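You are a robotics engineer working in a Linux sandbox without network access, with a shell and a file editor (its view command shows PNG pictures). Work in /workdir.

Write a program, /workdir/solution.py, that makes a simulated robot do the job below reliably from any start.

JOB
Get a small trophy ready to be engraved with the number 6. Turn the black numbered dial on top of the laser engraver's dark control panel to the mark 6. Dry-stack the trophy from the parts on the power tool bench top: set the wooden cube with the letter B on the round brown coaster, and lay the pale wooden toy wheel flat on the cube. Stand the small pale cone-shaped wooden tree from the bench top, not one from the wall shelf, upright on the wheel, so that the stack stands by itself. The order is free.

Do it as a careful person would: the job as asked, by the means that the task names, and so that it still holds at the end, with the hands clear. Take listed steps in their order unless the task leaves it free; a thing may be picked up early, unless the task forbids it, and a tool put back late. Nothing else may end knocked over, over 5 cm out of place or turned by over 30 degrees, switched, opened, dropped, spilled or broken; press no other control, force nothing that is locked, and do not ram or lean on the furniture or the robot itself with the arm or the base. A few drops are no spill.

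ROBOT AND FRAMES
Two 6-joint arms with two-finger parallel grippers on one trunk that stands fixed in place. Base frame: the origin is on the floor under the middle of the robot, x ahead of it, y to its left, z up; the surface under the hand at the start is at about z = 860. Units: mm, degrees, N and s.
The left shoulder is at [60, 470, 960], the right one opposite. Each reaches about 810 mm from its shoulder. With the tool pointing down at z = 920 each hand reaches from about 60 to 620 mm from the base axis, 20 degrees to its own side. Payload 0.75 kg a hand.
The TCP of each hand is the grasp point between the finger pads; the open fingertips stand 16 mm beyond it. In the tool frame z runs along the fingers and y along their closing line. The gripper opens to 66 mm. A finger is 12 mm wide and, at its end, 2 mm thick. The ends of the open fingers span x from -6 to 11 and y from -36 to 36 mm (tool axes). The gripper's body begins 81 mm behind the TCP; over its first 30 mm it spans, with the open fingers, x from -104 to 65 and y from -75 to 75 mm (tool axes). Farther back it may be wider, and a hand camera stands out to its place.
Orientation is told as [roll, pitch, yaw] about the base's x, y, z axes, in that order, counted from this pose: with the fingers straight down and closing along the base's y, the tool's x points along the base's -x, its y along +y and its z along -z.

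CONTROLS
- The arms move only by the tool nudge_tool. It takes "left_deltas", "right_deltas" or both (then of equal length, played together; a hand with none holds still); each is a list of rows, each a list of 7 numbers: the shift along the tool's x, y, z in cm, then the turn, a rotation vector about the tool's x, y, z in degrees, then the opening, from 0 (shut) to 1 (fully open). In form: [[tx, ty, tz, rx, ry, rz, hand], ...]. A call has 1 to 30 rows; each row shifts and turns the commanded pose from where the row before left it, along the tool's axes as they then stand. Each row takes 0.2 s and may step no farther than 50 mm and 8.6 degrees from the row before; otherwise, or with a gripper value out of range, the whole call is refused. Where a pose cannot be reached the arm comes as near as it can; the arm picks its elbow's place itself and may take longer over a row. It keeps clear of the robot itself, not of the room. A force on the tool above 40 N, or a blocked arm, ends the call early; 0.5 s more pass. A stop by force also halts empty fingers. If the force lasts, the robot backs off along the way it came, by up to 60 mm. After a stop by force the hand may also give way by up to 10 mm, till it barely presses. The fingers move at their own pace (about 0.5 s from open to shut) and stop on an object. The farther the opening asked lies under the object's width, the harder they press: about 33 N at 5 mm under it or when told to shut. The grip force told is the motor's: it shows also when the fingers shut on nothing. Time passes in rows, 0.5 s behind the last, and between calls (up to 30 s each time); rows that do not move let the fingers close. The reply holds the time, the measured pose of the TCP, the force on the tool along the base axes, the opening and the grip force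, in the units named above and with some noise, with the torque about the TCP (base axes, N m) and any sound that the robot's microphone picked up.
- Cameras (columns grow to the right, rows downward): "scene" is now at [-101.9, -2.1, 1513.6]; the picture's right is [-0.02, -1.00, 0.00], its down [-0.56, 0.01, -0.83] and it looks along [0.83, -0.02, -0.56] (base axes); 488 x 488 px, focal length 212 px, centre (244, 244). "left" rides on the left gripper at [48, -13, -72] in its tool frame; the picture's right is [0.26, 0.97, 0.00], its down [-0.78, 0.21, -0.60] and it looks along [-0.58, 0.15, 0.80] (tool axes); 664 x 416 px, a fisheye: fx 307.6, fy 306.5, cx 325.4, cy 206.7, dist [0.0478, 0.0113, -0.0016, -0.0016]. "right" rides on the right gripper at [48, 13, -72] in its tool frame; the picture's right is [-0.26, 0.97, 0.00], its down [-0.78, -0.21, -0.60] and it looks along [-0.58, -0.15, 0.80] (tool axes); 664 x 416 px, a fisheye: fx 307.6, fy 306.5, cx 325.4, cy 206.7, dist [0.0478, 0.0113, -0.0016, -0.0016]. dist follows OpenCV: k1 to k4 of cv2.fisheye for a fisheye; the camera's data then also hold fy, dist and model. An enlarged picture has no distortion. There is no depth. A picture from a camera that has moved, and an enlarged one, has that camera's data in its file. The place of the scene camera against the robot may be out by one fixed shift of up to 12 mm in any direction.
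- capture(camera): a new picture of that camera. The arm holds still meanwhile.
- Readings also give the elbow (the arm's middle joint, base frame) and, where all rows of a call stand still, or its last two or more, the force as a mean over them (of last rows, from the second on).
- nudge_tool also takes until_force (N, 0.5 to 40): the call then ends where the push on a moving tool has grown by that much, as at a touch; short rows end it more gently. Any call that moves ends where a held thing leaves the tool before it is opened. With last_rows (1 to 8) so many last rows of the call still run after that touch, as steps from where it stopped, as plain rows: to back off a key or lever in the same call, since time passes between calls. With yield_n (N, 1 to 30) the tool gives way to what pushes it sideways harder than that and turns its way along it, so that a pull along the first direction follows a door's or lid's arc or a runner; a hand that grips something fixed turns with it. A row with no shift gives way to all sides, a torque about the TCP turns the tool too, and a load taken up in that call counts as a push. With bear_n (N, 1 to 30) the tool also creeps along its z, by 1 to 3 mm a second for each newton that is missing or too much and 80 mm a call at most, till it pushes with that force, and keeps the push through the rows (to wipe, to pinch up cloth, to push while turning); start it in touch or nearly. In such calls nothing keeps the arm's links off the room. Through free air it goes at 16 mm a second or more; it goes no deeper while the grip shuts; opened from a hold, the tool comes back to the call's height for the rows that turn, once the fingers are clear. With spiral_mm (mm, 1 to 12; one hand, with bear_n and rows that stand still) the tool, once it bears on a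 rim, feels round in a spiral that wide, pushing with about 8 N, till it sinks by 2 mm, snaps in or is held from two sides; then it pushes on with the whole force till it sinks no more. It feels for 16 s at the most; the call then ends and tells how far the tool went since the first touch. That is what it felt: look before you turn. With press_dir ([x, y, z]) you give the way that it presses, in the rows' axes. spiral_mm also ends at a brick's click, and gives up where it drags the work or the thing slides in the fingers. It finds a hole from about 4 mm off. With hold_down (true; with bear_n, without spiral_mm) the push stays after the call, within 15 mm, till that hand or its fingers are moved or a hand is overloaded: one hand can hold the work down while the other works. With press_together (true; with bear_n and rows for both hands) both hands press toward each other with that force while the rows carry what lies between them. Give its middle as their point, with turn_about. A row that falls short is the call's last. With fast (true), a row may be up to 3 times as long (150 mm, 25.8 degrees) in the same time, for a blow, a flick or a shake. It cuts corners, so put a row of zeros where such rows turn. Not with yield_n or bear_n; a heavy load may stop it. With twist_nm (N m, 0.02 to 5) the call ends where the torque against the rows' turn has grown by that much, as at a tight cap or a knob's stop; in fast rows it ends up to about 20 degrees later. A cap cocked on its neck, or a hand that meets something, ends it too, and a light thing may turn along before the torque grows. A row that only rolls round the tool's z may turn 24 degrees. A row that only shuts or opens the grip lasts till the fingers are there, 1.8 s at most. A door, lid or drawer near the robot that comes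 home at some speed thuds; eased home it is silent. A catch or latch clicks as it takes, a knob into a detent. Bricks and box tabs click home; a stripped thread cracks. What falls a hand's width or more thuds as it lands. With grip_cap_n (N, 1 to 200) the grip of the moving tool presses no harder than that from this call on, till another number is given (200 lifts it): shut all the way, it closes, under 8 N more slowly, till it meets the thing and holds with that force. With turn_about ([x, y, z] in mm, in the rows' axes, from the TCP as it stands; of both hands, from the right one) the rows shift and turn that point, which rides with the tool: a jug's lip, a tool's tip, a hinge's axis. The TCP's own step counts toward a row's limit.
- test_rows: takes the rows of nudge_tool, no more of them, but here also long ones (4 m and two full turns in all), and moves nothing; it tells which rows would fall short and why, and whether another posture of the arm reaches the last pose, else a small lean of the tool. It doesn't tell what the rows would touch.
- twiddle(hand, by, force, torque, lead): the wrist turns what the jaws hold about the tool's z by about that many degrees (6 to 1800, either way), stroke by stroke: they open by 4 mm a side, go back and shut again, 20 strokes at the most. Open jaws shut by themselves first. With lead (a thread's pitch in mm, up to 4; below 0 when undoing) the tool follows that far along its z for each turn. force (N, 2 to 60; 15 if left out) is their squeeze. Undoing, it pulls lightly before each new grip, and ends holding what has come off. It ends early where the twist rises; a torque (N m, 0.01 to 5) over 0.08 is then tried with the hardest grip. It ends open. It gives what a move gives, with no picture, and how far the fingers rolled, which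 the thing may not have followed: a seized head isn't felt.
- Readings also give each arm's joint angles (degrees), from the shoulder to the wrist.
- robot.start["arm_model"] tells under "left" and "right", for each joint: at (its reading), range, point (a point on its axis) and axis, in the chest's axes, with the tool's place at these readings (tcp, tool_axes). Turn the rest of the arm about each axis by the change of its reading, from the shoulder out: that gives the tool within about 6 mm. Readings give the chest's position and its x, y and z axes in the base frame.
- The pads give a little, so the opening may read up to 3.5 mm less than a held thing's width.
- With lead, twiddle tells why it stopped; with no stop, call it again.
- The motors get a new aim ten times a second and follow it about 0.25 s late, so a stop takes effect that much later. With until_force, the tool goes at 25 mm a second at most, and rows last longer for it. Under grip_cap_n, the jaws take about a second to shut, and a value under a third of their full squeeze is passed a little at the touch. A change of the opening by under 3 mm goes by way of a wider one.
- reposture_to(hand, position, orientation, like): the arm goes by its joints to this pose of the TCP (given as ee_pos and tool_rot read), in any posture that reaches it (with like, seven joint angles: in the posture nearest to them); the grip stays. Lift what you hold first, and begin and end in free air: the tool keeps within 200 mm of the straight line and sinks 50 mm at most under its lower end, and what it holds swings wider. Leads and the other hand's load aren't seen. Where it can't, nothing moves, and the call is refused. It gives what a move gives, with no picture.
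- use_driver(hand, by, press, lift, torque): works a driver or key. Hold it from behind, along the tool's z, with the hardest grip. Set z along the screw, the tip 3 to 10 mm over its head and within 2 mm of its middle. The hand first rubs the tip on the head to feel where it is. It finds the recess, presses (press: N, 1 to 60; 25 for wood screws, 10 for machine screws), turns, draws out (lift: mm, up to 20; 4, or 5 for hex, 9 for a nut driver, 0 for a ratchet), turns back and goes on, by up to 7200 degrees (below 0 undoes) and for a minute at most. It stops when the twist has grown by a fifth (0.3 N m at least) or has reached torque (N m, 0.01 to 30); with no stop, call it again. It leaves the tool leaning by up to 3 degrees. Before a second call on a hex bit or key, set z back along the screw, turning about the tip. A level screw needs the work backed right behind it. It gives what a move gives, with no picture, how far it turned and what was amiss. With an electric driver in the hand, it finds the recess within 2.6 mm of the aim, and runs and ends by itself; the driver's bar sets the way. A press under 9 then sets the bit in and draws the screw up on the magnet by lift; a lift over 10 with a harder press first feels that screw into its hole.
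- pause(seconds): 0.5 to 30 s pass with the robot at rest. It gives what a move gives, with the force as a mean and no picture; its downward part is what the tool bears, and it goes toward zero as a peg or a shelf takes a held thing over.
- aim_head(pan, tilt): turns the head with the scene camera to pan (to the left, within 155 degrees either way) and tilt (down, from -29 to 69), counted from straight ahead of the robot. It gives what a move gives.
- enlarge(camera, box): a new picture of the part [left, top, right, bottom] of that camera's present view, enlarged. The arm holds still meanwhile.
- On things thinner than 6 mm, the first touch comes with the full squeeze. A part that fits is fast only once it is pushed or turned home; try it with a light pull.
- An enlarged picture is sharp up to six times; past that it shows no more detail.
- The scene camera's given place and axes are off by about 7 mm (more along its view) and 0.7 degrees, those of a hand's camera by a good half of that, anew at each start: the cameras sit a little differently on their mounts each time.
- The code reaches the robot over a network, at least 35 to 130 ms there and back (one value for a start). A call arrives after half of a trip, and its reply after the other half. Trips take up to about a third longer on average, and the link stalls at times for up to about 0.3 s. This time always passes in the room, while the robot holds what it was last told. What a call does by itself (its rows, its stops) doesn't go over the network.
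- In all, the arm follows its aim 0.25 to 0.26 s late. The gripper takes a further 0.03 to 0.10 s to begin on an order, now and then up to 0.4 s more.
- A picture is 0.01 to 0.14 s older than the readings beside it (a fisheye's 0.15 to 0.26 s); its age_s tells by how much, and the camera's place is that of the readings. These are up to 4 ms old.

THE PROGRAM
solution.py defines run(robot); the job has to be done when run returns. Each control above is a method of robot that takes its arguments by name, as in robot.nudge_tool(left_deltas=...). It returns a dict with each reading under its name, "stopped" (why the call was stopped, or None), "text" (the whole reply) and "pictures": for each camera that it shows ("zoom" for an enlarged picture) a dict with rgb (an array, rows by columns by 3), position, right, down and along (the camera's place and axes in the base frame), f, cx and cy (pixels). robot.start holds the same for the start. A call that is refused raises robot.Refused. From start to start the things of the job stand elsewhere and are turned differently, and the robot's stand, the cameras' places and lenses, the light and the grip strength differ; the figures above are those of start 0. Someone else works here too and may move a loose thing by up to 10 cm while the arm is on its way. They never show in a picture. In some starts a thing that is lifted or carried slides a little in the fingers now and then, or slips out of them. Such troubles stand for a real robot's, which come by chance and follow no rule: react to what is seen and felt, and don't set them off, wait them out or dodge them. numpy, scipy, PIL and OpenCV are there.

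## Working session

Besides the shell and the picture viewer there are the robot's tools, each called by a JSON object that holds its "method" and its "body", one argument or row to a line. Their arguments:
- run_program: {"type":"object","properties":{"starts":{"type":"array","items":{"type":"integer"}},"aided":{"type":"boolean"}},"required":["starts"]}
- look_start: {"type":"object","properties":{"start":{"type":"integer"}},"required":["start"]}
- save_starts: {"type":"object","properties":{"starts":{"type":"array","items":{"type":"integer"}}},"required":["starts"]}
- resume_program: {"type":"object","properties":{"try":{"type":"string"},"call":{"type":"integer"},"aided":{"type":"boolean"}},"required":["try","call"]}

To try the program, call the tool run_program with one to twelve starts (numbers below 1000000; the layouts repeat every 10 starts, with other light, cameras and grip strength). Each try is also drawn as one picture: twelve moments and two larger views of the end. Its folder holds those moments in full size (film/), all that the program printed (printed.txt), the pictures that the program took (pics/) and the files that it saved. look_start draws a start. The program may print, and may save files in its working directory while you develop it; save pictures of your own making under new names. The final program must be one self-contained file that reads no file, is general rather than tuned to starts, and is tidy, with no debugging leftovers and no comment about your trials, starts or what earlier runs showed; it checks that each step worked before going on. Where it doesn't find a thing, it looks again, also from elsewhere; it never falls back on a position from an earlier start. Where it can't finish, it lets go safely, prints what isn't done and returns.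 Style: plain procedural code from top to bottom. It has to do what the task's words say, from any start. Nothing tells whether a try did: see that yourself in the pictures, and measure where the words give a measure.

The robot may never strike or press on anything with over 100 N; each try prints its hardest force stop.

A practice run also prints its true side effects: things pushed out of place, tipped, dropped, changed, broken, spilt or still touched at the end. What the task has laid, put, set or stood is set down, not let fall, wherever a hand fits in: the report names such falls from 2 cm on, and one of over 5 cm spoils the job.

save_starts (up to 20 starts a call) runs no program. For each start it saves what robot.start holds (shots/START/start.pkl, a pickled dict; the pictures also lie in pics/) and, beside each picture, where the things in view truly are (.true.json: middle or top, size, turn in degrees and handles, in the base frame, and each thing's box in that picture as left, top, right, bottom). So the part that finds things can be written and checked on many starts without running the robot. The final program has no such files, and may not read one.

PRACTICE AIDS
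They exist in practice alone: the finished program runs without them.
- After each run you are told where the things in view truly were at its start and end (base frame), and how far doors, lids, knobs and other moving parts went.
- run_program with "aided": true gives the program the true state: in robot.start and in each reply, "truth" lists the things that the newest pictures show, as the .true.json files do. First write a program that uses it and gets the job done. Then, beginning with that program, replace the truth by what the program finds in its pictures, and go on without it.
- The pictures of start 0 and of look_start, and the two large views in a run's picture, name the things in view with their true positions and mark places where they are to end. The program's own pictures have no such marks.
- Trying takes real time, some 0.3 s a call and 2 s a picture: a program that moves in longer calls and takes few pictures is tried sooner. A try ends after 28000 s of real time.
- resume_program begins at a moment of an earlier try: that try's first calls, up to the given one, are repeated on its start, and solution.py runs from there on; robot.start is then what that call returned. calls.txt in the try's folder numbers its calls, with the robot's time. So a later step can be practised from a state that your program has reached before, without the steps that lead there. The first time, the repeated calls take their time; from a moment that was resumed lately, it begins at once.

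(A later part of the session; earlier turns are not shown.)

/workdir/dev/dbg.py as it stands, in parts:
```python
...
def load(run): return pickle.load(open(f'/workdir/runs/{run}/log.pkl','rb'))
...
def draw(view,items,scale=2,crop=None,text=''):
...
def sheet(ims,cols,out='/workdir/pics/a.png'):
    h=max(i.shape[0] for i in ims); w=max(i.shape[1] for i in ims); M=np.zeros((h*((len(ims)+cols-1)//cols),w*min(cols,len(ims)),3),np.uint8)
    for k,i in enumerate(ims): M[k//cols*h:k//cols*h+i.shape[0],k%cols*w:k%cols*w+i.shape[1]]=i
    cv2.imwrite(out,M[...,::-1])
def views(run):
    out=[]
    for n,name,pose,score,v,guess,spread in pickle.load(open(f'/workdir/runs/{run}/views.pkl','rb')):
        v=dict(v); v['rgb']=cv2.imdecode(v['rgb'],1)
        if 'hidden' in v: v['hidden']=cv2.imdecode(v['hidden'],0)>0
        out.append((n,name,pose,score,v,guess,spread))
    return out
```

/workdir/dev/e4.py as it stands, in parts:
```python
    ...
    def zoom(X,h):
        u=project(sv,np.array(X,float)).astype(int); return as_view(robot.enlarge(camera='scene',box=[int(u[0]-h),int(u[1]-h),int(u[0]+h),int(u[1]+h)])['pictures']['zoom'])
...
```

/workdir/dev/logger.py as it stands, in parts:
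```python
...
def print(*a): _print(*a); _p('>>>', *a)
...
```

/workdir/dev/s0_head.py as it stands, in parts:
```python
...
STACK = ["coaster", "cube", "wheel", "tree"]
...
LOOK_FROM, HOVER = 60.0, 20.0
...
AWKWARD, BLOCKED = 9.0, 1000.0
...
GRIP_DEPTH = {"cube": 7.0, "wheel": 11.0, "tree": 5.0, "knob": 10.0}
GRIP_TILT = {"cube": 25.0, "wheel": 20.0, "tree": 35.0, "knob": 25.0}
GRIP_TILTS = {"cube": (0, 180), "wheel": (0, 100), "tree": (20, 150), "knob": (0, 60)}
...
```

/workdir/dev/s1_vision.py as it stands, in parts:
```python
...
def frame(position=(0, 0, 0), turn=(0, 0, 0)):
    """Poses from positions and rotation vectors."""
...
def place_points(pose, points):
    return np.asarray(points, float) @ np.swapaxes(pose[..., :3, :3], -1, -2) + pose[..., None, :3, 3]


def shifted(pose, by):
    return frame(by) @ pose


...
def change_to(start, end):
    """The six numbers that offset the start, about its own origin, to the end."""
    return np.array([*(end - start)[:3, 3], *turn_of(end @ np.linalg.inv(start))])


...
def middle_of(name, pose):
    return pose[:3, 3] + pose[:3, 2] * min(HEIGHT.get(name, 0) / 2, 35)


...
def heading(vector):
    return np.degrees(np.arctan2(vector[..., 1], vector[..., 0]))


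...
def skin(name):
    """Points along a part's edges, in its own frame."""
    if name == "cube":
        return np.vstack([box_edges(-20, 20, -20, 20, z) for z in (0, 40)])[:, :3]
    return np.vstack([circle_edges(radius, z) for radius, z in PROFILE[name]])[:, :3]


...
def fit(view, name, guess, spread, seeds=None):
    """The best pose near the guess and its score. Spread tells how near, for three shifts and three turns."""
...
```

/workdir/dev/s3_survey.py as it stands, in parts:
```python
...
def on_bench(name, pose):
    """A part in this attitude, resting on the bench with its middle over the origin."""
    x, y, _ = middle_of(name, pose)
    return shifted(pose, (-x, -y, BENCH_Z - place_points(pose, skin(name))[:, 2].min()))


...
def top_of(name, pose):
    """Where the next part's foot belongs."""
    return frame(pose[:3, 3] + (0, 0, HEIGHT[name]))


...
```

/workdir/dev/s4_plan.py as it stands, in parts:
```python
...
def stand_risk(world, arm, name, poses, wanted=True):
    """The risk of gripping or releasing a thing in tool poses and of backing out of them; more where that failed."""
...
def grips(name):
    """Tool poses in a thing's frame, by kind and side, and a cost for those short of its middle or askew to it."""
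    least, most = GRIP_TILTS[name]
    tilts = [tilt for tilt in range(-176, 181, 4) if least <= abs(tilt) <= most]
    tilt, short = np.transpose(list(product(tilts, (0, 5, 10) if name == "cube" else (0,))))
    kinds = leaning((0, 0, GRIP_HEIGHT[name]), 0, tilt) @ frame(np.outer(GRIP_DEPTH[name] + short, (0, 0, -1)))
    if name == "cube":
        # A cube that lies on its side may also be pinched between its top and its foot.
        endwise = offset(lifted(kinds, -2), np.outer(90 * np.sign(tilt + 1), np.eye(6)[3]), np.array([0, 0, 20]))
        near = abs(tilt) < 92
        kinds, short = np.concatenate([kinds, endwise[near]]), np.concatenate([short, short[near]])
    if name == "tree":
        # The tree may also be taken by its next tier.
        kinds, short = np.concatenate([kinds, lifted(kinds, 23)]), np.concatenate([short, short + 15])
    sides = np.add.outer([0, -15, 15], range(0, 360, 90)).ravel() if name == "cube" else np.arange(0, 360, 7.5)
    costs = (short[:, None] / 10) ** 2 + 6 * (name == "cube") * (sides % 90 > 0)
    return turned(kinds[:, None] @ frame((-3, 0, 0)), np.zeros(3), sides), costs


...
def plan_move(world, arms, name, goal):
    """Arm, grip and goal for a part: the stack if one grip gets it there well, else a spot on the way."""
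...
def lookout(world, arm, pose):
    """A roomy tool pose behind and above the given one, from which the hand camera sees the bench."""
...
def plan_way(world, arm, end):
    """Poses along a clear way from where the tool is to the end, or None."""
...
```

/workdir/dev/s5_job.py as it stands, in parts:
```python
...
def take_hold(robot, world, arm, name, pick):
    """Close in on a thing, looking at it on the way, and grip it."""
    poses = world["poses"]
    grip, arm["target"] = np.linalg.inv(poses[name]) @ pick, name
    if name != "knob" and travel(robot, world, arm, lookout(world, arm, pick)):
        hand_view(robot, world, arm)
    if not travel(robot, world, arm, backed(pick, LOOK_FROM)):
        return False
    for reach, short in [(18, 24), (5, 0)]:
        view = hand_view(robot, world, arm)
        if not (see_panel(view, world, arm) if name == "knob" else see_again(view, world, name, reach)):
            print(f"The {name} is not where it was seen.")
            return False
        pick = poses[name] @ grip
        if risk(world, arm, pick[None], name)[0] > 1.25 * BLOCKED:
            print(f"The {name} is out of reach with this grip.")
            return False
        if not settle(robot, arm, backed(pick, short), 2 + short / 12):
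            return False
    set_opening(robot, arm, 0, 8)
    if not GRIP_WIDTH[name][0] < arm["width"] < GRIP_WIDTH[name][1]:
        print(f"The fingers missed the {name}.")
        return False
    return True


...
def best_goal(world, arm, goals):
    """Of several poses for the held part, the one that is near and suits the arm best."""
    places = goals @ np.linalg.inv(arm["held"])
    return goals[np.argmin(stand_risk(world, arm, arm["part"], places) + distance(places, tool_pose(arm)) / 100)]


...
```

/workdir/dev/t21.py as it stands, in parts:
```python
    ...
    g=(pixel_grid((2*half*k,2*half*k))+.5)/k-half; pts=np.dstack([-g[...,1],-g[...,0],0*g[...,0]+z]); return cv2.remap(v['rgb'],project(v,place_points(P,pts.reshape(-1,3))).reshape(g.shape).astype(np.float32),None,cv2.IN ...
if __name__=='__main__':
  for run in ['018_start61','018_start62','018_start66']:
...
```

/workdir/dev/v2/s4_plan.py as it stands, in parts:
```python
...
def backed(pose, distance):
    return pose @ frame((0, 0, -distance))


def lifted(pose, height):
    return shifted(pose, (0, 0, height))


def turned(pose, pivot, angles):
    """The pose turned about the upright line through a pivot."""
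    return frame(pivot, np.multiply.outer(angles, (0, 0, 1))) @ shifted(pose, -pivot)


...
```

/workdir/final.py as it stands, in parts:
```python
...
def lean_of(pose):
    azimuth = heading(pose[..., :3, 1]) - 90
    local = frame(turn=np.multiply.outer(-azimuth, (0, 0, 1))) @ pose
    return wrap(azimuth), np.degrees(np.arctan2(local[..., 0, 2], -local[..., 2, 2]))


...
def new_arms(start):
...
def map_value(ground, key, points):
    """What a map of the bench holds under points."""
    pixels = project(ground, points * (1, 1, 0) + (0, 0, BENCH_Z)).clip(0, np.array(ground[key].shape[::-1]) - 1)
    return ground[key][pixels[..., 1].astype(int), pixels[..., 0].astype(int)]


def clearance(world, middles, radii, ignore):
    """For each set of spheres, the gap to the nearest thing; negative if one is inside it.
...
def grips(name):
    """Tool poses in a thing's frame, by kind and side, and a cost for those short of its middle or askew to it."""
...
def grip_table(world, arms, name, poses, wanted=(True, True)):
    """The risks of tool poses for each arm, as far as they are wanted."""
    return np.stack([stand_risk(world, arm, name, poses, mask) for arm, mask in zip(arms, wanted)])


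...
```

```bash
cd /workdir/dev; for f in t6 t10 t15 t17 t30 t5 fake dbg; do echo "#### $f"; cat $f.py; done; echo; cat logger.py harness.py; cat ../short.sh ../lg.sh
```

```text
#### t6
exec(open('fake.py').read()); exec(open('s4_plan.py').read()); exec(open('s5_job.py').read()); import time,sys
W=pickle.load(open('worlds.pkl','rb'))
def desc(arm,p): return f"{arm['name'][0]} az{lean_of(p)[0]:.0f} t{lean_of(p)[1]:.0f}"
for s in map(int,sys.argv[1:]):
    w,st=W[s]; arms=new_arms(st); t=time.time()
    arm,pick,stroke=plan_stroke(w,arms,-90); print(s,'dial',desc(arm,pick),stroke,plan_way(w,arm,backed(pick,60)) is not None,'%.1fs'%(time.time()-t))
    for below,name in zip(STACK,STACK[1:]):
        top=top_of(below,w['poses'][below])
        for k in range(3):
            t=time.time(); arm,pick,g=plan_move(w,arms,name,top); t1=time.time()-t
            if arm is None: print('  ',name,'NONE'); break
            ok=plan_way(w,arm,lookout(w,arm,pick)) is not None; r0=stand_risk(w,arm,name,pick[None])[0]
            start=w['poses'].pop(name); a=dict(arm,part=name,held=np.linalg.inv(pick)@start,read=lifted(pick,16),width=44)
            goal=best_goal(w,a,turned(top,top[:3,3],np.arange(0,360,5))) if g is top else g
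            place=goal@np.linalg.inv(a['held']); way=plan_way(w,a,lifted(place,HOVER)); w['poses'][name]=goal
            print('  ',name,desc(arm,pick),'%.1f'%r0,'->',desc(arm,place),'%.1f'%stand_risk(w,a,name,place[None])[0],'' if g is top else g[:3,3].round(0),ok,'%.1fs %.1fs'%(t1,time.time()-t),None if way is None else ' '.join('%d'%h for h in (way@a['held'])[::2,2,3]-860))
            if g is top: break
#### t10
exec(open('fake.py').read()); exec(open('s4_plan.py').read()); exec(open('s5_job.py').read()); import time,sys,copy
W=pickle.load(open('worlds.pkl','rb')); rng=np.random.default_rng(int(sys.argv[1]))
def desc(arm,p): return f"{arm['name'][0]}{lean_of(p)[0]:.0f}/{lean_of(p)[1]:.0f}"
cases=[('cube',0),('cube',90),('cube',-90),('tree',104),('tree',104),('wheel',90),('wheel',0),('cube',180),('tree',0)]
for it in range(int(sys.argv[2])):
    s=list(W)[rng.integers(len(W))]; w0,st=W[s]; w=dict(w0,poses=dict(w0['poses'])); arms=new_arms(st); name,tilt=cases[it%len(cases)]
    for below,n in zip(STACK,STACK[1:STACK.index(name)]): w['poses'][n]=top_of(below,w['poses'][below])
    old=w['poses'].pop(name); top=top_of(STACK[STACK.index(name)-1],w['poses'][STACK[STACK.index(name)-1]])
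    while True:
        xy=old[:2,3]+(top-old)[:2,3]*rng.uniform(0,1)+rng.normal(size=2)*45
        P=shifted(turned(on_bench(name,frame(turn=(0,tilt,0))),np.zeros(3),rng.uniform(0,360)),(*xy,0))
        pts=place_points(P,skin(name))+(0,0,1)
        if clearance(w,pts[None],np.zeros(len(pts)),None)[0]>0.5 and map_value(w['ground'],'edge',pts).min()>0: break
    w['poses'][name]=P; out=[]; t=time.time()
    for k in range(4):
        arm,pick,g=plan_move(w,arms,name,top)
        if arm is None: out.append('NONE'); break
        lo=lookout(w,arm,pick); ok=plan_way(w,arm,lo) is not None and plan_way(w,dict(arm,read=lo),backed(pick,60)) is not None; r0=stand_risk(w,arm,name,pick[None])[0]
        start=w['poses'].pop(name); a=dict(arm,part=name,held=np.linalg.inv(pick)@start,read=lifted(pick,16),width=44)
        goal=best_goal(w,a,turned(top,top[:3,3],np.arange(0,360,5))) if g is top else g
        place=goal@np.linalg.inv(a['held']); way=plan_way(w,a,lifted(place,HOVER)); w['poses'][name]=goal
        out.append('%s(%.1f)>%s(%.1f)%s %s'%(desc(arm,pick),r0,desc(arm,place),stand_risk(w,a,name,place[None])[0],'' if ok else ' NOWAY1','NOWAY2' if way is None else 'n%d h%d'%(len(way),(way@a['held'])[:,2,3].max()-860)))
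        if g is top: break
    print(s,name,tilt,xy.round(0),'%.0f'%heading(P[:3,2]),' | '.join(out),'%.0fs'%(time.time()-t),flush=True)
#### t15
exec(open('fake.py').read()); import time,sys
_f=fit_loose; _c=colour_share
def fit_loose(v,n,g,c):
    P,sc=_f(v,n,g,c); S.append(f'{n[:2]}{sc:.2f}'+('' if is_upright(P) else 'T')); return P,sc
for run,call,n in [('015_start55',138,2),('015_start50',213,2),('015_start50',238,2),('015_start51',144,2),('015_start58',45,1),('015_start55',64,1)]:
    w={'stack':[]}; S=[]; survey(Fake2(run,13),w,0); t=time.time()
    if n>1: w['stack']=[w['stack'][0],top_of('coaster',w['stack'][0])]
    S=[]; r=Fake2(run,call); miss=survey(r,w,0); pickle.dump(w,open(f'w_{run[-2:]}_{call}.pkl','wb'))
    print(run,call,miss,len(w['stack']),r.n,'%.0fs'%(time.time()-t),*S)
    for k in STACK[1:]:
        if k in w['poses']: p=w['poses'][k]; print('    ',k,middle_of(k,p).round(0),p[:3,2].round(2),'%.2f'%colour_share(w['ground'],k,p,{}))
#### t17
exec(open('fake.py').read()); exec(open('s4_plan.py').read()); exec(open('s5_job.py').read()); import time,sys,copy
st=pickle.load(open('worlds.pkl','rb'))[15][1]
def desc(arm,p): return f"{arm['name'][0]}{lean_of(p)[0]:.0f}/{lean_of(p)[1]:.0f}"
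for f,name in [('w_62','cube'),('w_66','tree'),('w_55_138','wheel'),('w_58_45','cube'),('w_55_64','cube')]:
    w=pickle.load(open(f+'.pkl','rb')); arms=new_arms(st); below=STACK[STACK.index(name)-1]; top=top_of(below,w['poses'][below]); out=[]; t=time.time()
    for k in range(4):
        arm,pick,g=plan_move(w,arms,name,top)
        if arm is None: out.append('NONE'); break
        lo=lookout(w,arm,pick); ok=plan_way(w,arm,lo) is not None and plan_way(w,dict(arm,read=lo),backed(pick,60)) is not None; r0=stand_risk(w,arm,name,pick[None])[0]
        start=w['poses'].pop(name); a=dict(arm,part=name,held=np.linalg.inv(pick)@start,read=lifted(pick,16),width=44)
        goal=best_goal(w,a,turned(top,top[:3,3],np.arange(0,360,5))) if g is top else g
        place=goal@np.linalg.inv(a['held']); way=plan_way(w,a,lifted(place,HOVER)); w['poses'][name]=goal
        out.append('%s(%.1f)>%s(%.1f)%s %s'%(desc(arm,pick),r0,desc(arm,place),stand_risk(w,a,name,place[None])[0],'' if ok else ' NOWAY1','NOWAY2' if way is None else 'n%d h%d'%(len(way),(way@a['held'])[:,2,3].max()-860)))
        if g is top: break
    print(f,' | '.join(out),'%.0fs'%(time.time()-t),flush=True)
for run in ['014_start36','014_start52','012_start41','012_start43']:
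    r=Fake2(run,9999); head=as_view(r.scene); tiles=[close_look(r,head,(500,y,BENCH_Z),275) for y in (-300,0,300)]; top=top_view(tiles,BENCH_Z)
    c,_=find(r,head,top,'coaster',{}); print(run,'coaster share',c is not None and colour_share(top,'coaster',frame((*c[:2,3],860)),{}))
#### t30
# surveys of dropped-tree states
exec(open('fake.py').read()); import sys,re,time,glob,os
def states(run):
    L=open(f'/workdir/runs/{run}/log.txt').read().split('\n'); S=[(int(l[1:].split()[0]),l) for l in L if 'SURVEY' in l]; seen=[]
    for n,l in S:
        m=re.search(r"' tree', (\[.*?\]), (\d+)",l)
        if m and int(m[2])>10 and m[1] not in seen: seen.append(m[1]); yield S[0][0],n,eval(m[1]),int(m[2])
_f=fit_loose
def fit_loose(v,n,g,c):
    P,sc=_f(v,n,g,c); S.append(f'{sc:.2f}/{np.degrees(np.arccos(P[2,2])):.0f}'); return P,sc
for run in sys.argv[1:]:
    w0=None
    for n0,n,c,t in states(run):
        S=[]
        if w0 is None: w0={'stack':[]}; survey(Fake2(run,n0),w0,0)
        w=dict(w0,stack=[w0['stack'][0]]); S=[]
        for k in STACK[:2]: w['stack'].append(top_of(k,w['stack'][-1]))
        miss=survey(Fake2(run,n),w,0); P=w['poses'].get('tree'); w['ground'].pop('fields',0); pickle.dump(w,open(f'w_{run[-2:]}_{n}.pkl','wb'))
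        print(run,n,miss,len(w['stack']),c,t,None if P is None else (P[:3,3]+51*P[:3,2]-c-(w['stack'][0][:3,3]-w0['stack'][0][:3,3])).round(0),*S,flush=True)
#### t5
exec(open('fake.py').read()); import time,sys
ims=[]; W={}; _f=fit_loose
def fit_loose(v,n,g,c):
    P,sc=_f(v,n,g,c); S.append(f'{n[:2]}{sc:.2f}'+('' if is_upright(P) else 'T')); return P,sc
for s in (0,2,7,11,12,13,14,15,16,17,18,19):
    r=Fake(f'005_start{s}'); w={'stack':[]}; t=time.time(); S=[]; miss=survey(r,w,0); print(s,miss,r.n,'%.1fs'%(time.time()-t),w.get('mark'),[(w['poses'][n]-true_pose(r.start['truth'],n))[:3,3].round(0).astype(int).tolist() for n in TRUE] if not miss else '',*S)
    if miss: continue
    g=w['ground']; g.pop('fields',0); W[s]=(w,{k:v for k,v in r.start.items()})
pickle.dump(W,open('worlds.pkl','wb'))
#### fake
# a stand-in robot that serves enlargements from logged pictures
for f in ['s0_head.py','s1_vision.py','s2_arm.py','s3_survey.py','dbg.py']: exec(open('/workdir/dev/'+f).read())
class Fake:
    def __init__(s,run):
        s.L=load(run); s.start=s.L[0]; s.scene=s.L[1]['pictures']['scene']; s.Z=[as_view(s.scene)]+[as_view(e['pictures']['zoom']) for e in s.L if e['tag'].startswith('zoom')]; s.n=0
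    def aim_head(s,**k): pass
    def capture(s,camera): return {'pictures':{'scene':s.scene}}
    def enlarge(s,camera,box):
        s.n+=1; p=dict(s.scene); k=488/(box[2]-box[0]); p.update(f=p['f']*k,cx=(p['cx']-box[0])*k,cy=(p['cy']-box[1])*k); p.pop('fy',None)
        v=as_view(p); R=rays(v,pixel_grid((488,488)))*500+v['pose'][:3,3]; im=np.zeros((488,488,3),np.uint8)
        for z in sorted(s.Z,key=lambda z:z['focal'][0]):
            u=project(z,R); ok=(u>1).all(-1)&(u<486).all(-1); im[ok]=sample(z['rgb'],u)[ok]
        p['rgb']=im; return {'pictures':{'zoom':p}}
import glob,json,os
def pic(path):
    j=json.load(open(path+'.json')); j['rgb']=cv2.imread(path+'.png')[...,::-1].copy(); return j
class Fake2(Fake):
    """The survey that ends with this call of a run."""
    def __init__(s,run,call):
        nth=sum('aim_head' in l for l in open(f'/workdir/runs/{run}/calls.txt').readlines()[:call])
        F=sorted((f[:-4] for f in glob.glob(f'/workdir/runs/{run}/pics/*.png') if f.endswith(('scene.png','zoom.png'))),key=lambda f:int(os.path.basename(f).split('_')[0]))
        K=[i for i,f in enumerate(F) if f.endswith('scene') and i+1<len(F) and F[i+1].endswith('zoom')]+[len(F)]
        s.scene=pic(F[K[nth-1]]); s.Z=[as_view(pic(f)) for f in F[K[nth-1]:K[nth]]]; s.n=0
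#### dbg
import pickle
np.set_printoptions(precision=2,suppress=True,linewidth=170)
def load(run): return pickle.load(open(f'/workdir/runs/{run}/log.pkl','rb'))
TRUE={'cube':'letter block','wheel':'toy wheel','tree':'turned tree','coaster':'coaster','panel':'laser engraver numeral dial'}
def true_pose(truth,name):
    t=[t for t in truth if t['name']==TRUE[name]]
    if not t: return None
    t=t[0]
    if name=='panel': return frame(t['pivot'])
    return frame([*t['centre'][:2],t['foot_top_z'][0]],[0,0,t['yaw']])
def draw(view,items,scale=2,crop=None,text=''):
    im=cv2.resize(view['rgb'],None,fx=scale,fy=scale,interpolation=cv2.INTER_CUBIC); allp=[]
    if 'hidden' in view:
        h=cv2.resize(view['hidden'].astype(np.uint8),None,fx=scale,fy=scale)>0; im[h]=(im[h]*.6+[0,0,90]).astype(np.uint8)
    for name,pose in items:
        e=open_edges(view,name,pose); px=(project(view,place_points(pose,e[:,:3]))+.5)*scale-.5; allp.append(px)
        for u in px: cv2.circle(im,(int(round(u[0]*4)),int(round(u[1]*4))),4,(0,255,0) if name!='coaster' else (0,255,255),-1,shift=2)
    if crop:
        a=np.vstack(allp); c=(a.min(0)+a.max(0))/2; im=cv2.getRectSubPix(im,(crop,crop),(float(round(c[0]))+.5,float(round(c[1]))+.5))
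    cv2.putText(im,text,(3,14),0,.5,(255,0,0),1)
    return im
def sheet(ims,cols,out='/workdir/pics/a.png'):
    h=max(i.shape[0] for i in ims); w=max(i.shape[1] for i in ims); M=np.zeros((h*((len(ims)+cols-1)//cols),w*min(cols,len(ims)),3),np.uint8)
    for k,i in enumerate(ims): M[k//cols*h:k//cols*h+i.shape[0],k%cols*w:k%cols*w+i.shape[1]]=i
    cv2.imwrite(out,M[...,::-1])
def views(run):
    out=[]
    for n,name,pose,score,v,guess,spread in pickle.load(open(f'/workdir/runs/{run}/views.pkl','rb')):
        v=dict(v); v['rgb']=cv2.imdecode(v['rgb'],1)
        if 'hidden' in v: v['hidden']=cv2.imdecode(v['hidden'],0)>0
        out.append((n,name,pose,score,v,guess,spread))
    return out



# ======== development logging (not part of the final program)
import pickle as _pickle, time as _time
_LOG = []; _R = {}
class _Spy:
    def __init__(s, robot): s.r = robot; s.start = robot.start; s.Refused = robot.Refused; s.last = robot.start; s.n = 0
    def __getattr__(s, name):
        def call(**kw):
            r = getattr(s.r, name)(**kw); s.n += 1
            if 'clock' in r: s.last = r
            if 'truth' in r: _R['truth'] = r['truth']
            return r
        return call
def _p(*a): _LOG.append(' '.join(str(x) for x in ('[%d %.0fs]' % (_R['r'].n, _R['r'].last['clock']),) + a))
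def _wrap(name, after):
    f = globals()[name]
    def g(*a, **k):
        out = f(*a, **k); after(out, *a, **k); return out
    globals()[name] = g
_VIEWS = []
def _fit(out, view, name, guess, spread, seeds=None):
    if 'tint' in view or name == 'fingers' or view['rgb'].shape[0] < 200: return
    d = np.linalg.inv(guess) @ out[0]
    _p('  fit', 'hand' if view['dist'] is not None else 'head', name, '%.2f' % out[1], (out[0] - guess)[:3, 3], turn_of(d), 'at', out[0][:3, 3])
    _VIEWS.append((_R['r'].n, name, out[0], out[1], {k: (cv2.imencode('.png', v.astype(np.uint8))[1] if k in ('rgb', 'hidden') else v) for k, v in view.items() if k in ('rgb', 'pose', 'dist', 'focal', 'centre', 'hidden')}, guess, spread))
def _tr():
    return [(t['name'][-5:], t['centre'], t.get('tilt')) if 'now' not in t else ('dial', t['now']) for t in _R.get('truth', []) if t['name'] in ('letter block', 'toy wheel', 'turned tree', 'laser engraver numeral dial', 'coaster')]
_wrap('fit', _fit)
_wrap('hand_view', lambda v, r, w, a: _p('look', 'L' * int(v['located']), 'w', a['width'], *_tr()))
_wrap('follow', lambda ok, r, a, poses, touching=False, n=0: _p('  go', a['name'][0], len(poses), ok, 'T' * touching, poses[-1][:3, 3], np.array(lean_of(poses[-1])).round(0), 'miss', (tool_pose(a) - poses[-1])[:3, 3], 'F%.0f' % np.linalg.norm(r.last[a['name'] + '_wrist_force']), joints(a, a['read'])[1:3].round(0)))
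_wrap('correct_arm', lambda ok, a, p, d: _p('  arm', ok, change_to(a['read'], p), 'res', change_to(tool_pose(a), p), a['error']['mean'][a['own']]))
_wrap('plan_move', lambda o, w, a, n, g: _p('PLAN', n, o[0] and o[0]['name'], 'direct' if o[2] is g else o[2] is not None and (o[2][:3, 3], o[2][:3, 2]), 'from', w['poses'][n][:3, 3], w['poses'][n][:3, 2]))
_wrap('set_opening', lambda ok, r, a, w, n=4: _p('grip', w, ok, a['width'], tool_pose(a)[:3, 3], 'F', r.last[a['name'] + '_wrist_force']))
_wrap('survey', lambda m, r, w, pan: _p('SURVEY', m, w['mark'], len(w['stack']), *_tr()))
_print = print
def print(*a): _print(*a); _p('>>>', *a)
_run = run
def run(robot):
    np.set_printoptions(precision=1, suppress=True, linewidth=170); _R['r'] = _Spy(robot); t = _time.time()
    try: _run(_R['r'])
    finally:
        _print('calls', _R['r'].n, 'real', round(_time.time() - t)); open('log.txt', 'w').write('\n'.join(_LOG) + '\n'); _pickle.dump(_VIEWS, open('views.pkl', 'wb'))


# ======== practice only: drop parts on the way to the stack
WANTED_MARK = 3
_H = {'left': dict(DROPS), 'on': False}
_set_down, _travel = set_down, travel
def set_down(robot, world, arm, goal, support=None):
    _H['on'] = support is not None and _H['left'][arm['part']] > 0
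    _set_down(robot, world, arm, goal, support); _H['on'] = False
def travel(robot, world, arm, end):
    if not _H['on']: return _travel(robot, world, arm, end)
    rng = _H.setdefault('rng', np.random.default_rng(int(np.sum(robot.start['pictures']['scene']['rgb'])) + SEED))
    way = plan_way(world, arm, end)
    if way is None: return False
    _H['on'] = False; _H['left'][arm['part']] -= 1
    far = rng.uniform(*FAR); k = max(1, int(np.argmax(np.linalg.norm((way - end)[:, :2, 3], axis=1) < far + 1)))
    follow(robot, arm, way[:k + 1])
    for _ in range(12 * (rng.random() < TUMBLE)):
        p = lifted(tool_pose(arm), 8) @ frame(turn=(rng.uniform(-25, 25), rng.choice([-1, 1]) * rng.uniform(35, 55), 0))
        w = between(tool_pose(arm), p)
        if risk(world, arm, w, arm['part']).max() < BLOCKED: follow(robot, arm, w); break
    _p('DROP', arm['part'], round(far), (tool_pose(arm) @ arm['held'])[:3, 3], (tool_pose(arm) @ arm['held'])[:3, 2])
    set_opening(robot, arm, 66, 1); arm['width'] = 66
    return False
# the main events of a run: short.sh RUN
sh /workdir/lg.sh $1 | grep -E "PLAN|>>>|grip 0|DROP| T \[|SURVEY \['" | sed -E 's/array//g; s/ F \[.*//; s/\.[0-9]+//g' | cut -c1-${2:-125}
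# compact view of a run's log: lg.sh RUN [grep -v pattern]
sed -E "s/\('(dial|block|aster|wheel| tree)', /(/g; s/\.0([],)])/\1/g; s/ +/ /g; s/\[ /[/g; s/, /,/g; s/ True / /; s/ at \[/ @[/" /workdir/runs/$1/log.txt
```

```bash
cd /workdir/dev; cat > t31.py <<'EOF'
# planner on saved worlds: t31.py FILE:NAME ...
exec(open('fake.py').read()); exec(open('s4_plan.py').read()); exec(open('s5_job.py').read()); import time,sys,copy
st=pickle.load(open('worlds.pkl','rb'))[15][1]
def desc(arm,p): return f"{arm['name'][0]}{lean_of(p)[0]:.0f}/{lean_of(p)[1]:.0f}"
def story(w,name,st=st):
    arms=new_arms(st); below=STACK[STACK.index(name)-1]; top=top_of(below,w['poses'][below]); out=[]; t=time.time()
    for k in range(4):
        arm,pick,g=plan_move(w,arms,name,top)
        if arm is None: out.append('NONE'); break
        lo=lookout(w,arm,pick); ok=plan_way(w,arm,lo) is not None and plan_way(w,dict(arm,read=lo),backed(pick,60)) is not None; r0=stand_risk(w,arm,name,pick[None])[0]
        start=w['poses'].pop(name); a=dict(arm,part=name,held=np.linalg.inv(pick)@start,read=lifted(pick,16),width=44)
        goal=best_goal(w,a,turned(top,top[:3,3],np.arange(0,360,5))) if g is top else g
        place=goal@np.linalg.inv(a['held']); way=plan_way(w,a,lifted(place,HOVER)); w['poses'][name]=goal
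        out.append('%s(%.1f z%.0f)>%s(%.1f)%s %s'%(desc(arm,pick),r0,np.linalg.solve(start,pick)[2,3],desc(arm,place),stand_risk(w,a,name,place[None])[0],'' if ok else ' NOWAY1','NOWAY2' if way is None else 'n%d h%d'%(len(way),(way@a['held'])[:,2,3].max()-860)))
        if g is top: break
    return ' | '.join(out)+' %.0fs'%(time.time()-t)
if __name__=='__main__':
  for a in sys.argv[1:]:
    f,name=a.split(':'); w=pickle.load(open(f+'.pkl','rb')); P=w['poses'][name]; print(f,(P-w['poses']['coaster'])[:3,3].round(0),P[:3,2].round(2),story(w,name),flush=True)
EOF
python3 t31.py w_57_147:tree w_50_105:tree w_53_132:tree w_57_109:tree w_58_139:tree; sh ../short.sh 020_start57 | tail -12; ls ../runs/020_start57/
```

```text
w_57_147 [ 19. -73.  28.] [-0.92  0.32 -0.24] NONE 2s
w_50_105 [-58. -58.  28.] [-0.35  0.91 -0.24] r115/-33(6.2 z34)>r125/72(1.8) n43 h88 4s
w_53_132 [-133.  -65.   28.] [-0.56 -0.79 -0.24] r-125/-28(3.5 z34)>r-45/76(2.0) n34 h98 4s
w_57_109 [-80. -33.  28.] [-0.75  0.62 -0.24] l142/-36(4.3 z34)>l32/68(1.6) n62 h112 5s
w_58_139 [ -25. -148.   28.] [ 0.55 -0.8  -0.24] r-56/-28(3.0 z34)>r95/76(2.1) n43 h104 4s
[59 119s] go l 3 T [466 74 927] [-10. 20.] miss [2 -1 6] F24 [49. 48.]
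[73 135s] PLAN tree left direct from [357 -111 860. ] [0. 0. 1.]
[83 171s] grip 0 46 [357. -110 894]
[86 180s] DROP tree 84 [437 1. 944] [0 -0 1. ]
[109 198s] PLAN tree left direct from [386 40. 888] [-0 0 -0]
[121 285s] grip 0 44 [360 61 881]
[125 303s] DROP tree 34 [446. 82 982] [-0 -0 0]
[147 321s] PLAN tree None False from [486 0 888] [-0 0 -0]
[150 382s] PLAN tree None False from [486 0 888] [-0 0 -0]
[153 396s] PLAN tree None False from [486 0 888] [-0 0 -0]
[153 396s] >>> No grip takes the tree to the stack.
[153 396s] >>> Not done: stack the tree.
calls.txt
film
film.png
log.txt
pics
printed.txt
solution.py
views.pkl
```

```bash
cd /workdir/runs/020_start57; ls film pics | tail -30 | tr '\n' ' '; python3 - <<'EOF'
import glob,cv2,numpy as np,os
F=sorted(glob.glob('pics/*zoom.png'),key=lambda f:int(os.path.basename(f).split('_')[0]))[-2:]
cv2.imwrite('/workdir/pics/a.png',np.hstack([cv2.imread(f) for f in F]))
EOF
```

```text
166_zoom.json 166_zoom.png 167_zoom.json 167_zoom.png 168_zoom.json 168_zoom.png 169_zoom.json 169_zoom.png 170_zoom.json 170_zoom.png 171_zoom.json 171_zoom.png 172_zoom.json 172_zoom.png 173_zoom.json 173_zoom.png 175_zoom.json 175_zoom.png 176_zoom.json 176_zoom.png 177_zoom.json 177_zoom.png 178_zoom.json 178_zoom.png 180_zoom.json 180_zoom.png 182_left.json 182_left.png 186_right.json 186_right.png 
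```

View /workdir/pics/a.png

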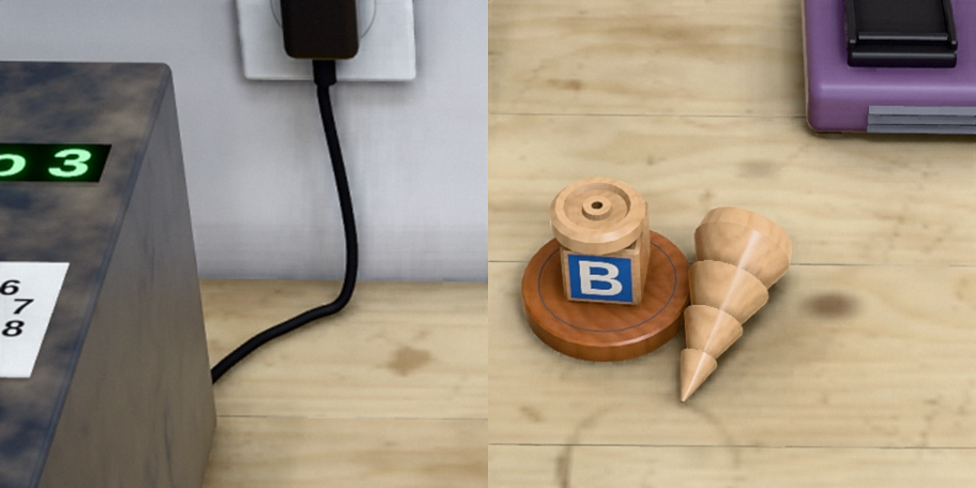

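```bash
cd /workdir/dev; python3 - <<'EOF'
s=open('s4_plan.py').read()
s=s.replace('''product(tilts, (0, 5, 10) if name == "cube" else (0,))))''','''product(tilts, GRIP_SHORT.get(name, [0]))))''')
s=s.replace('''        # The tree may also be taken by its next tier.
        kinds, short = np.concatenate([kinds, lifted(kinds, 23)]), np.concatenate([short, short + 15])
''','''        # The tree may also be taken by its next tier or by its foot.
        kinds = np.concatenate([kinds, lifted(kinds, 23), lifted(kinds, -21)])
        short = np.concatenate([short, short + 15, short + 20])
''')
open('s4_plan.py','w').write(s)
s=open('s0_head.py').read()
s=s.replace('''GRIP_TILT = {''','''GRIP_SHORT = {"cube": (0, 5, 10), "tree": (0, 7)}
GRIP_TILT = {''')
open('s0_head.py','w').write(s)
EOF
python3 t31.py w_57_147:tree w_50_105:tree w_53_132:tree w_57_109:tree w_58_139:tree w_66:tree
```

```text
w_57_147 [ 19. -73.  28.] [-0.92  0.32 -0.24] r-16/9(5.0 z5)>r-5/9(1.3) n9 h60 | r172/-36(3.5 z34)>r100/68(1.5) n33 h105 29s
w_50_105 [-58. -58.  28.] [-0.35  0.91 -0.24] r117/-31(5.3 z35)>r-28/76(2.1) n41 h127 5s
w_53_132 [-133.  -65.   28.] [-0.56 -0.79 -0.24] r-125/-28(3.5 z34)>r-45/76(2.0) n34 h98 5s
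w_57_109 [-80. -33.  28.] [-0.75  0.62 -0.24] l142/-36(4.3 z34)>l32/68(1.6) n62 h112 6s
w_58_139 [ -25. -148.   28.] [ 0.55 -0.8  -0.24] r-56/-28(3.0 z34)>r95/76(2.1) n43 h104 4s
w_66 [ 16. -97.  29.] [ 0.96  0.12 -0.27] r6/26(0.9 z28)>r104/26(0.6) n28 h77 | r108/-26(2.7 z33)>r98/80(2.3) n28 h104 24s
```

```bash
cd /workdir/dev; cat > t32.py <<'EOF'
# stress: parts that lie against the coaster. t32.py SEED N NAME TILT
__name__='x'; exec(open('t31.py').read())
W=pickle.load(open('worlds.pkl','rb')); rng=np.random.default_rng(int(sys.argv[1])); name,tilt=sys.argv[3],int(sys.argv[4])
for it in range(int(sys.argv[2])):
    s=list(W)[rng.integers(len(W))]; w0,st=W[s]; w=dict(w0,poses=dict(w0['poses']))
    for below,n in zip(STACK,STACK[1:STACK.index(name)]): w['poses'][n]=top_of(below,w['poses'][below])
    old=w['poses'].pop(name); c=w['poses']['coaster'][:3,3]
    while True:
        a=rng.uniform(0,6.283); R=turned(on_bench(name,frame(turn=(0,tilt,0))),np.zeros(3),rng.uniform(0,360))
        for d in range(130,30,-1):
            P=shifted(R,(c[0]+d*np.cos(a),c[1]+d*np.sin(a),0)); pts=place_points(P,skin(name))+(0,0,1)
            if d<100 and clearance(w,pts[None],np.zeros(len(pts)),None)[0]<0.9: break
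        if d<85 and map_value(w['ground'],'edge',pts).min()>0: break
    w['poses'][name]=P
    print(s,name,d,'at %.0f head %.0f'%(np.degrees(a),heading(P[:3,2])),story(w,name,st),flush=True)
EOF
(python3 t32.py 1 14 tree 104 > /tmp/a1.txt &  python3 t32.py 2 14 tree 104 > /tmp/a2.txt; wait); cat /tmp/a1.txt /tmp/a2.txt
```

```text
13 tree 82 at 152 head -62 r-68/-27(6.3 z35)>r-38/80(2.3) n34 h88 15s
14 tree 80 at 147 head -162 l-164/-44(5.4 z38)>l-8/60(1.1) n42 h134 5s
2 tree 67 at 271 head -166 NONE 6s
0 tree 78 at 109 head 163 r-17/60(3.5 z36)>r150/-44(4.1) n50 h94 6s
19 tree 70 at 145 head 73 NONE 7s
2 tree 69 at 101 head 175 r-5/64(4.4 z37)>r-180/-40(4.5) n50 h88 8s
2 tree 64 at 195 head 100 r102/20(3.3 z8)>r95/20(2.3) n13 h62 | r94/-28(2.4 z34)>r-20/76(2.0) n41 h88 13s
19 tree 72 at 58 head -11 NONE 5s
13 tree 77 at 280 head -139 r-137/-24(5.2 z35)>r-38/80(2.3) n41 h87 4s
14 tree 84 at 330 head 14 NONE 4s
16 tree 80 at 165 head 22 r22/24(0.4 z29)>r144/24(1.8) n41 h64 | r144/-36(3.5 z34)>r95/68(1.5) n40 h94 13s
14 tree 75 at 231 head -53 l-59/16(4.3 z26)>l-119/16(2.4) n18 h57 | l-117/-25(3.2 z33)>l25/80(2.3) n44 h112 11s
7 tree 79 at 271 head 53 r53/36(0.4 z28)>r9/36(0.5) n24 h117 | l7/-24(4.4 z35)>l28/80(2.3) n29 h99 14s
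15 tree 81 at 295 head -114 r-116/-40(7.4 z37)>r82/64(1.2) n49 h87 8s
18 tree 66 at 20 head 99 NONE 6s
11 tree 62 at 54 head 156 NONE 6s
16 tree 68 at 152 head -132 l-136/-33(5.9 z36)>l10/72(1.7) n40 h109 3s
16 tree 62 at 348 head -114 NONE 5s
12 tree 77 at 67 head 125 l-52/57(5.6 z58)>l148/-48(5.7) n42 h48 | r43/44(0.1 z35)>r30/44(0.1) n14 h101 15s
12 tree 76 at 184 head -39 r-41/20(1.2 z25)>r-74/20(1.2) n30 h152 | r-73/-28(2.5 z34)>r-20/76(2.0) n36 h97 16s
18 tree 79 at 115 head -27 NONE 6s
17 tree 66 at 170 head -110 l-116/-31(6.4 z35)>l22/76(2.0) n37 h129 4s
16 tree 69 at 318 head -115 r-115/-48(7.5 z39)>r60/56(0.7) n52 h101 3s
2 tree 64 at 214 head -50 r-51/28(2.7 z7)>r-63/28(1.2) n29 h146 | r-63/-24(2.4 z33)>r-23/80(2.3) n36 h95 13s
7 tree 63 at 321 head -139 NONE 4s
13 tree 67 at 299 head 179 r3/5(3.8 z24)>r-1/5(1.4) n24 h124 | r177/-28(3.4 z34)>r-38/76(2.1) n54 h116 12s
2 tree 73 at 122 head -172 r-174/-40(6.1 z37)>r-23/64(1.3) n58 h97 4s
16 tree 67 at 14 head -107 NONE 4s
```

```bash
cd /workdir/dev; cat > t33.py <<'EOF'
# stress (picks only): parts that lie against the coaster. t33.py SEED N NAME TILT
__name__='x'; exec(open('t31.py').read())
W=pickle.load(open('worlds.pkl','rb')); name,tilt=sys.argv[3],int(sys.argv[4])
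def cases(seed,n):
  rng=np.random.default_rng(seed)
  for it in range(n):
    s=list(W)[rng.integers(len(W))]; w0,st=W[s]; w=dict(w0,poses=dict(w0['poses']))
    for below,n in zip(STACK,STACK[1:STACK.index(name)]): w['poses'][n]=top_of(below,w['poses'][below])
    old=w['poses'].pop(name); c=w['poses']['coaster'][:3,3]
    while True:
        a=rng.uniform(0,6.283); R=turned(on_bench(name,frame(turn=(0,tilt,0))),np.zeros(3),rng.uniform(0,360))
        for d in range(130,30,-1):
            P=shifted(R,(c[0]+d*np.cos(a),c[1]+d*np.sin(a),0)); pts=place_points(P,skin(name))+(0,0,1)
            if d<100 and clearance(w,pts[None],np.zeros(len(pts)),None)[0]<0.9: break
        if d<85 and map_value(w['ground'],'edge',pts).min()>0: break
    w['poses'][name]=P; yield s,d,a,w,st
for s,d,a,w,st in cases(int(sys.argv[1]),int(sys.argv[2])):
    arms=new_arms(st); P=w['poses'][name]; options,costs=grips(name); out=[]
    for dy in (0,-7,7,-12,12):
        o=options@frame((0,dy,0)); T=grip_table(w,arms,name,P@o)+costs; i,k,j=np.unravel_index(T.argmin(),T.shape)
        out.append('%d:%s z%.0f %.0f'%(dy,desc(arms[i],P@o[k,j]),o[k,j][2,3],T.min()))
        if dy==0 and T.min()<BLOCKED: break
    if len(out)>1: print(s,d,'at %.0f head %.0f'%(np.degrees(a),heading(P[:3,2])),middle_of(name,P)[:2].round(0),*out,sep='  ',flush=True)
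EOF
(python3 t33.py 1 14 tree 104 > /tmp/a1.txt &  python3 t33.py 2 14 tree 104 > /tmp/a2.txt; wait); cat /tmp/a1.txt /tmp/a2.txt
```

```text
2  67  at 271 head -166  [ 622. -196.]  0:l14/84 z33 1001  -7:l14/84 z33 1001  7:l14/84 z33 1001  -12:r-164/-16 z56 12  12:l14/84 z33 1001
19  72  at 58 head -11  [529.  85.]  0:l169/84 z33 1001  -7:l169/84 z33 1001  7:l169/84 z33 1001  -12:l169/84 z33 1001  12:l169/84 z33 1001
14  84  at 330 head 14  [697.  94.]  0:l-166/84 z33 1001  -7:l-166/84 z33 1001  7:l-166/84 z33 1001  -12:l-166/84 z33 1001  12:l-166/84 z33 1001
18  66  at 20 head 99  [574.  62.]  0:l-81/84 z33 1001  -7:l-81/84 z33 1001  7:l-81/84 z33 1001  -12:l-81/84 z33 1001  12:l-81/84 z33 1001
11  62  at 54 head 156  [489.  43.]  0:l-24/84 z33 1001  -7:l-24/84 z33 1001  7:l-24/84 z33 1001  -12:l-24/84 z33 1001  12:l-24/84 z33 1001
16  62  at 348 head -114  [586. -10.]  0:l66/84 z33 1001  -7:l66/84 z33 1001  7:l66/84 z33 1001  -12:l66/84 z33 1001  12:r-112/-44 z61 13
7  63  at 321 head -139  [529.  20.]  0:l41/84 z33 1001  -7:r45/45 z56 8  7:r-135/-45 z61 13  -12:r47/43 z11 11  12:r-133/-47 z14 14
16  67  at 14 head -107  [590.  19.]  0:l73/84 z33 1001  -7:l73/84 z33 1001  7:l73/84 z33 1001  -12:l73/84 z33 1001  12:l73/84 z33 1001
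```

```bash
cd /workdir/runs; grep -c "not where it was seen" */log.txt | grep -v ":0"; cd ../dev; cat > t34.py <<'EOF'
# wide fit on views after which 'not where it was seen' was printed
exec(open('fake.py').read()); import sys,re,time
ims=[]
for run in sys.argv[1:]:
    L=open(f'/workdir/runs/{run}/log.txt').read().split('\n'); N=[int(l[1:].split()[0]) for l in L if 'not where it was seen' in l][:4]
    V=views(run)
    for n in N:
        _,name,pose,score,v,guess,spread=[x for x in V if x[0]==n][0]
        if name in('panel','knob'): continue
        reach=spread[0]; p0,s0=fit(v,name,guess,spread); p1,s1=fit(v,name,p0,[4,4,4,8,8,8])
        p2,s2=fit(v,name,guess,[reach,reach,reach/2,20,20,20]); p3,s3=fit(v,name,p2,[4,4,4,8,8,8])
        print(run,n,name,reach,'%.2f %.2f %.2f | %.2f %.2f'%(score,s0,s1,s2,s3),change_to(guess,p3).round(0),p3[:3,2])
        ims.append(draw(v,[(name,p3)],1,260,f'{run[-2:]} {n} {s3:.2f}'))
sheet(ims,6)
EOF
python3 t34.py $(cd ../runs; grep -c "not where it was seen" 01[2-9]*/log.txt 02*/log.txt | grep -v ":0" | cut -d/ -f1)
```

```text
007_start21/log.txt:3
012_start47/log.txt:1
012_start48/log.txt:1
012_start49/log.txt:1
014_start52/log.txt:1
015_start50/log.txt:1
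015_start55/log.txt:20
017_start60/log.txt:1
018_start61/log.txt:2
018_start66/log.txt:1
019_start72/log.txt:1
020_start50/log.txt:19
020_start53/log.txt:2
012_start47 76 wheel 18 0.02 0.02 0.02 | 0.02 0.02 [-7. -3. -0. -3.  0.  1.] [0.01 0.05 1.  ]
012_start48 41 cube 18 0.04 0.04 0.04 | 0.09 0.09 [ -4.  13.  -1.  22. -10.   2.] [-0.17 -0.37  0.91]
012_start49 74 wheel 18 0.01 0.01 0.01 | 0.02 0.02 [-6. -6.  1. -4. 11.  1.] [0.19 0.07 0.98]
014_start52 64 cube 18 0.05 0.05 0.05 | 0.35 0.35 [ -9. -26. -11. -23.  -1.  -2.] [-0.    0.39  0.92]
015_start50 219 wheel 5 0.21 0.21 0.31 | 0.34 0.32 [ -7.   3.   2. -14. -23.   9.] [ 0.09  0.9  -0.43]
015_start55 18 cube 18 0.10 0.10 0.12 | 0.19 0.14 [10.  1. 11. -1. 34.  8.] [0.56 0.06 0.83]
015_start55 143 wheel 18 0.14 0.14 0.17 | 0.26 0.26 [ -4. -10.   5. -30.   1.  -6.] [-0.11  0.05  0.99]
015_start55 164 wheel 18 0.17 0.17 0.32 | 0.28 0.28 [  4.  -9.   1. -28. -11. -20.] [-0.37  0.09  0.93]
015_start55 185 wheel 18 0.20 0.20 0.21 | 0.26 0.26 [  0.  -9.  -1. -30.   5. -13.] [-0.07  0.07  1.  ]
017_start60 75 wheel 5 0.02 0.02 0.03 | 0.03 0.03 [-1. -1.  0. -4.  5.  4.] [0.08 0.07 0.99]
018_start61 156 tree 4 0.45 0.41 0.42 | 0.42 0.42 [ 1. -2. -2. -1. -0.  3.] [-0.02  0.01  1.  ]
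018_start61 238 tree 30 0.04 0.04 0.04 | 0.04 0.04 [-17.  -9.  -3.   3.   3.  -6.] [-0.72  0.67 -0.16]
018_start66 42 cube 18 0.17 0.17 0.18 | 0.18 0.18 [ 3.  5. -1.  1.  2. -0.] [ 0.03 -0.02  1.  ]
019_start72 96 cube 18 0.12 0.12 0.10 | 0.16 0.21 [  1.   2.   2. -12.  16.   3.] [0.26 0.21 0.94]
020_start50 110 tree 18 0.13 0.13 0.13 | 0.38 0.39 [  8.  -9.   4. -17. -11.  -9.] [-0.35  0.9  -0.26]
020_start50 131 tree 18 0.21 0.18 0.24 | 0.26 0.26 [ 7. -0. -3. 12.  2.  1.] [-0.52  0.81  0.28]
020_start50 153 tree 18 0.21 0.21 0.35 | 0.34 0.44 [  9.  -8.   2. -21.   2. -10.] [-0.36  0.9  -0.24]
020_start50 175 tree 18 0.22 0.19 0.20 | 0.46 0.47 [  8.  -9.   2. -12. -17.  -9.] [-0.35  0.91 -0.23]
020_start53 142 tree 18 0.09 0.11 0.12 | 0.22 0.23 [-25.  22.   6. -34. -13.  -5.] [ 0.19  0.67 -0.72]
020_start53 170 tree 18 0.09 0.08 0.09 | 0.11 0.11 [21. -3. -7. 12. -2. 13.] [-0.27  0.96 -0.05]
```

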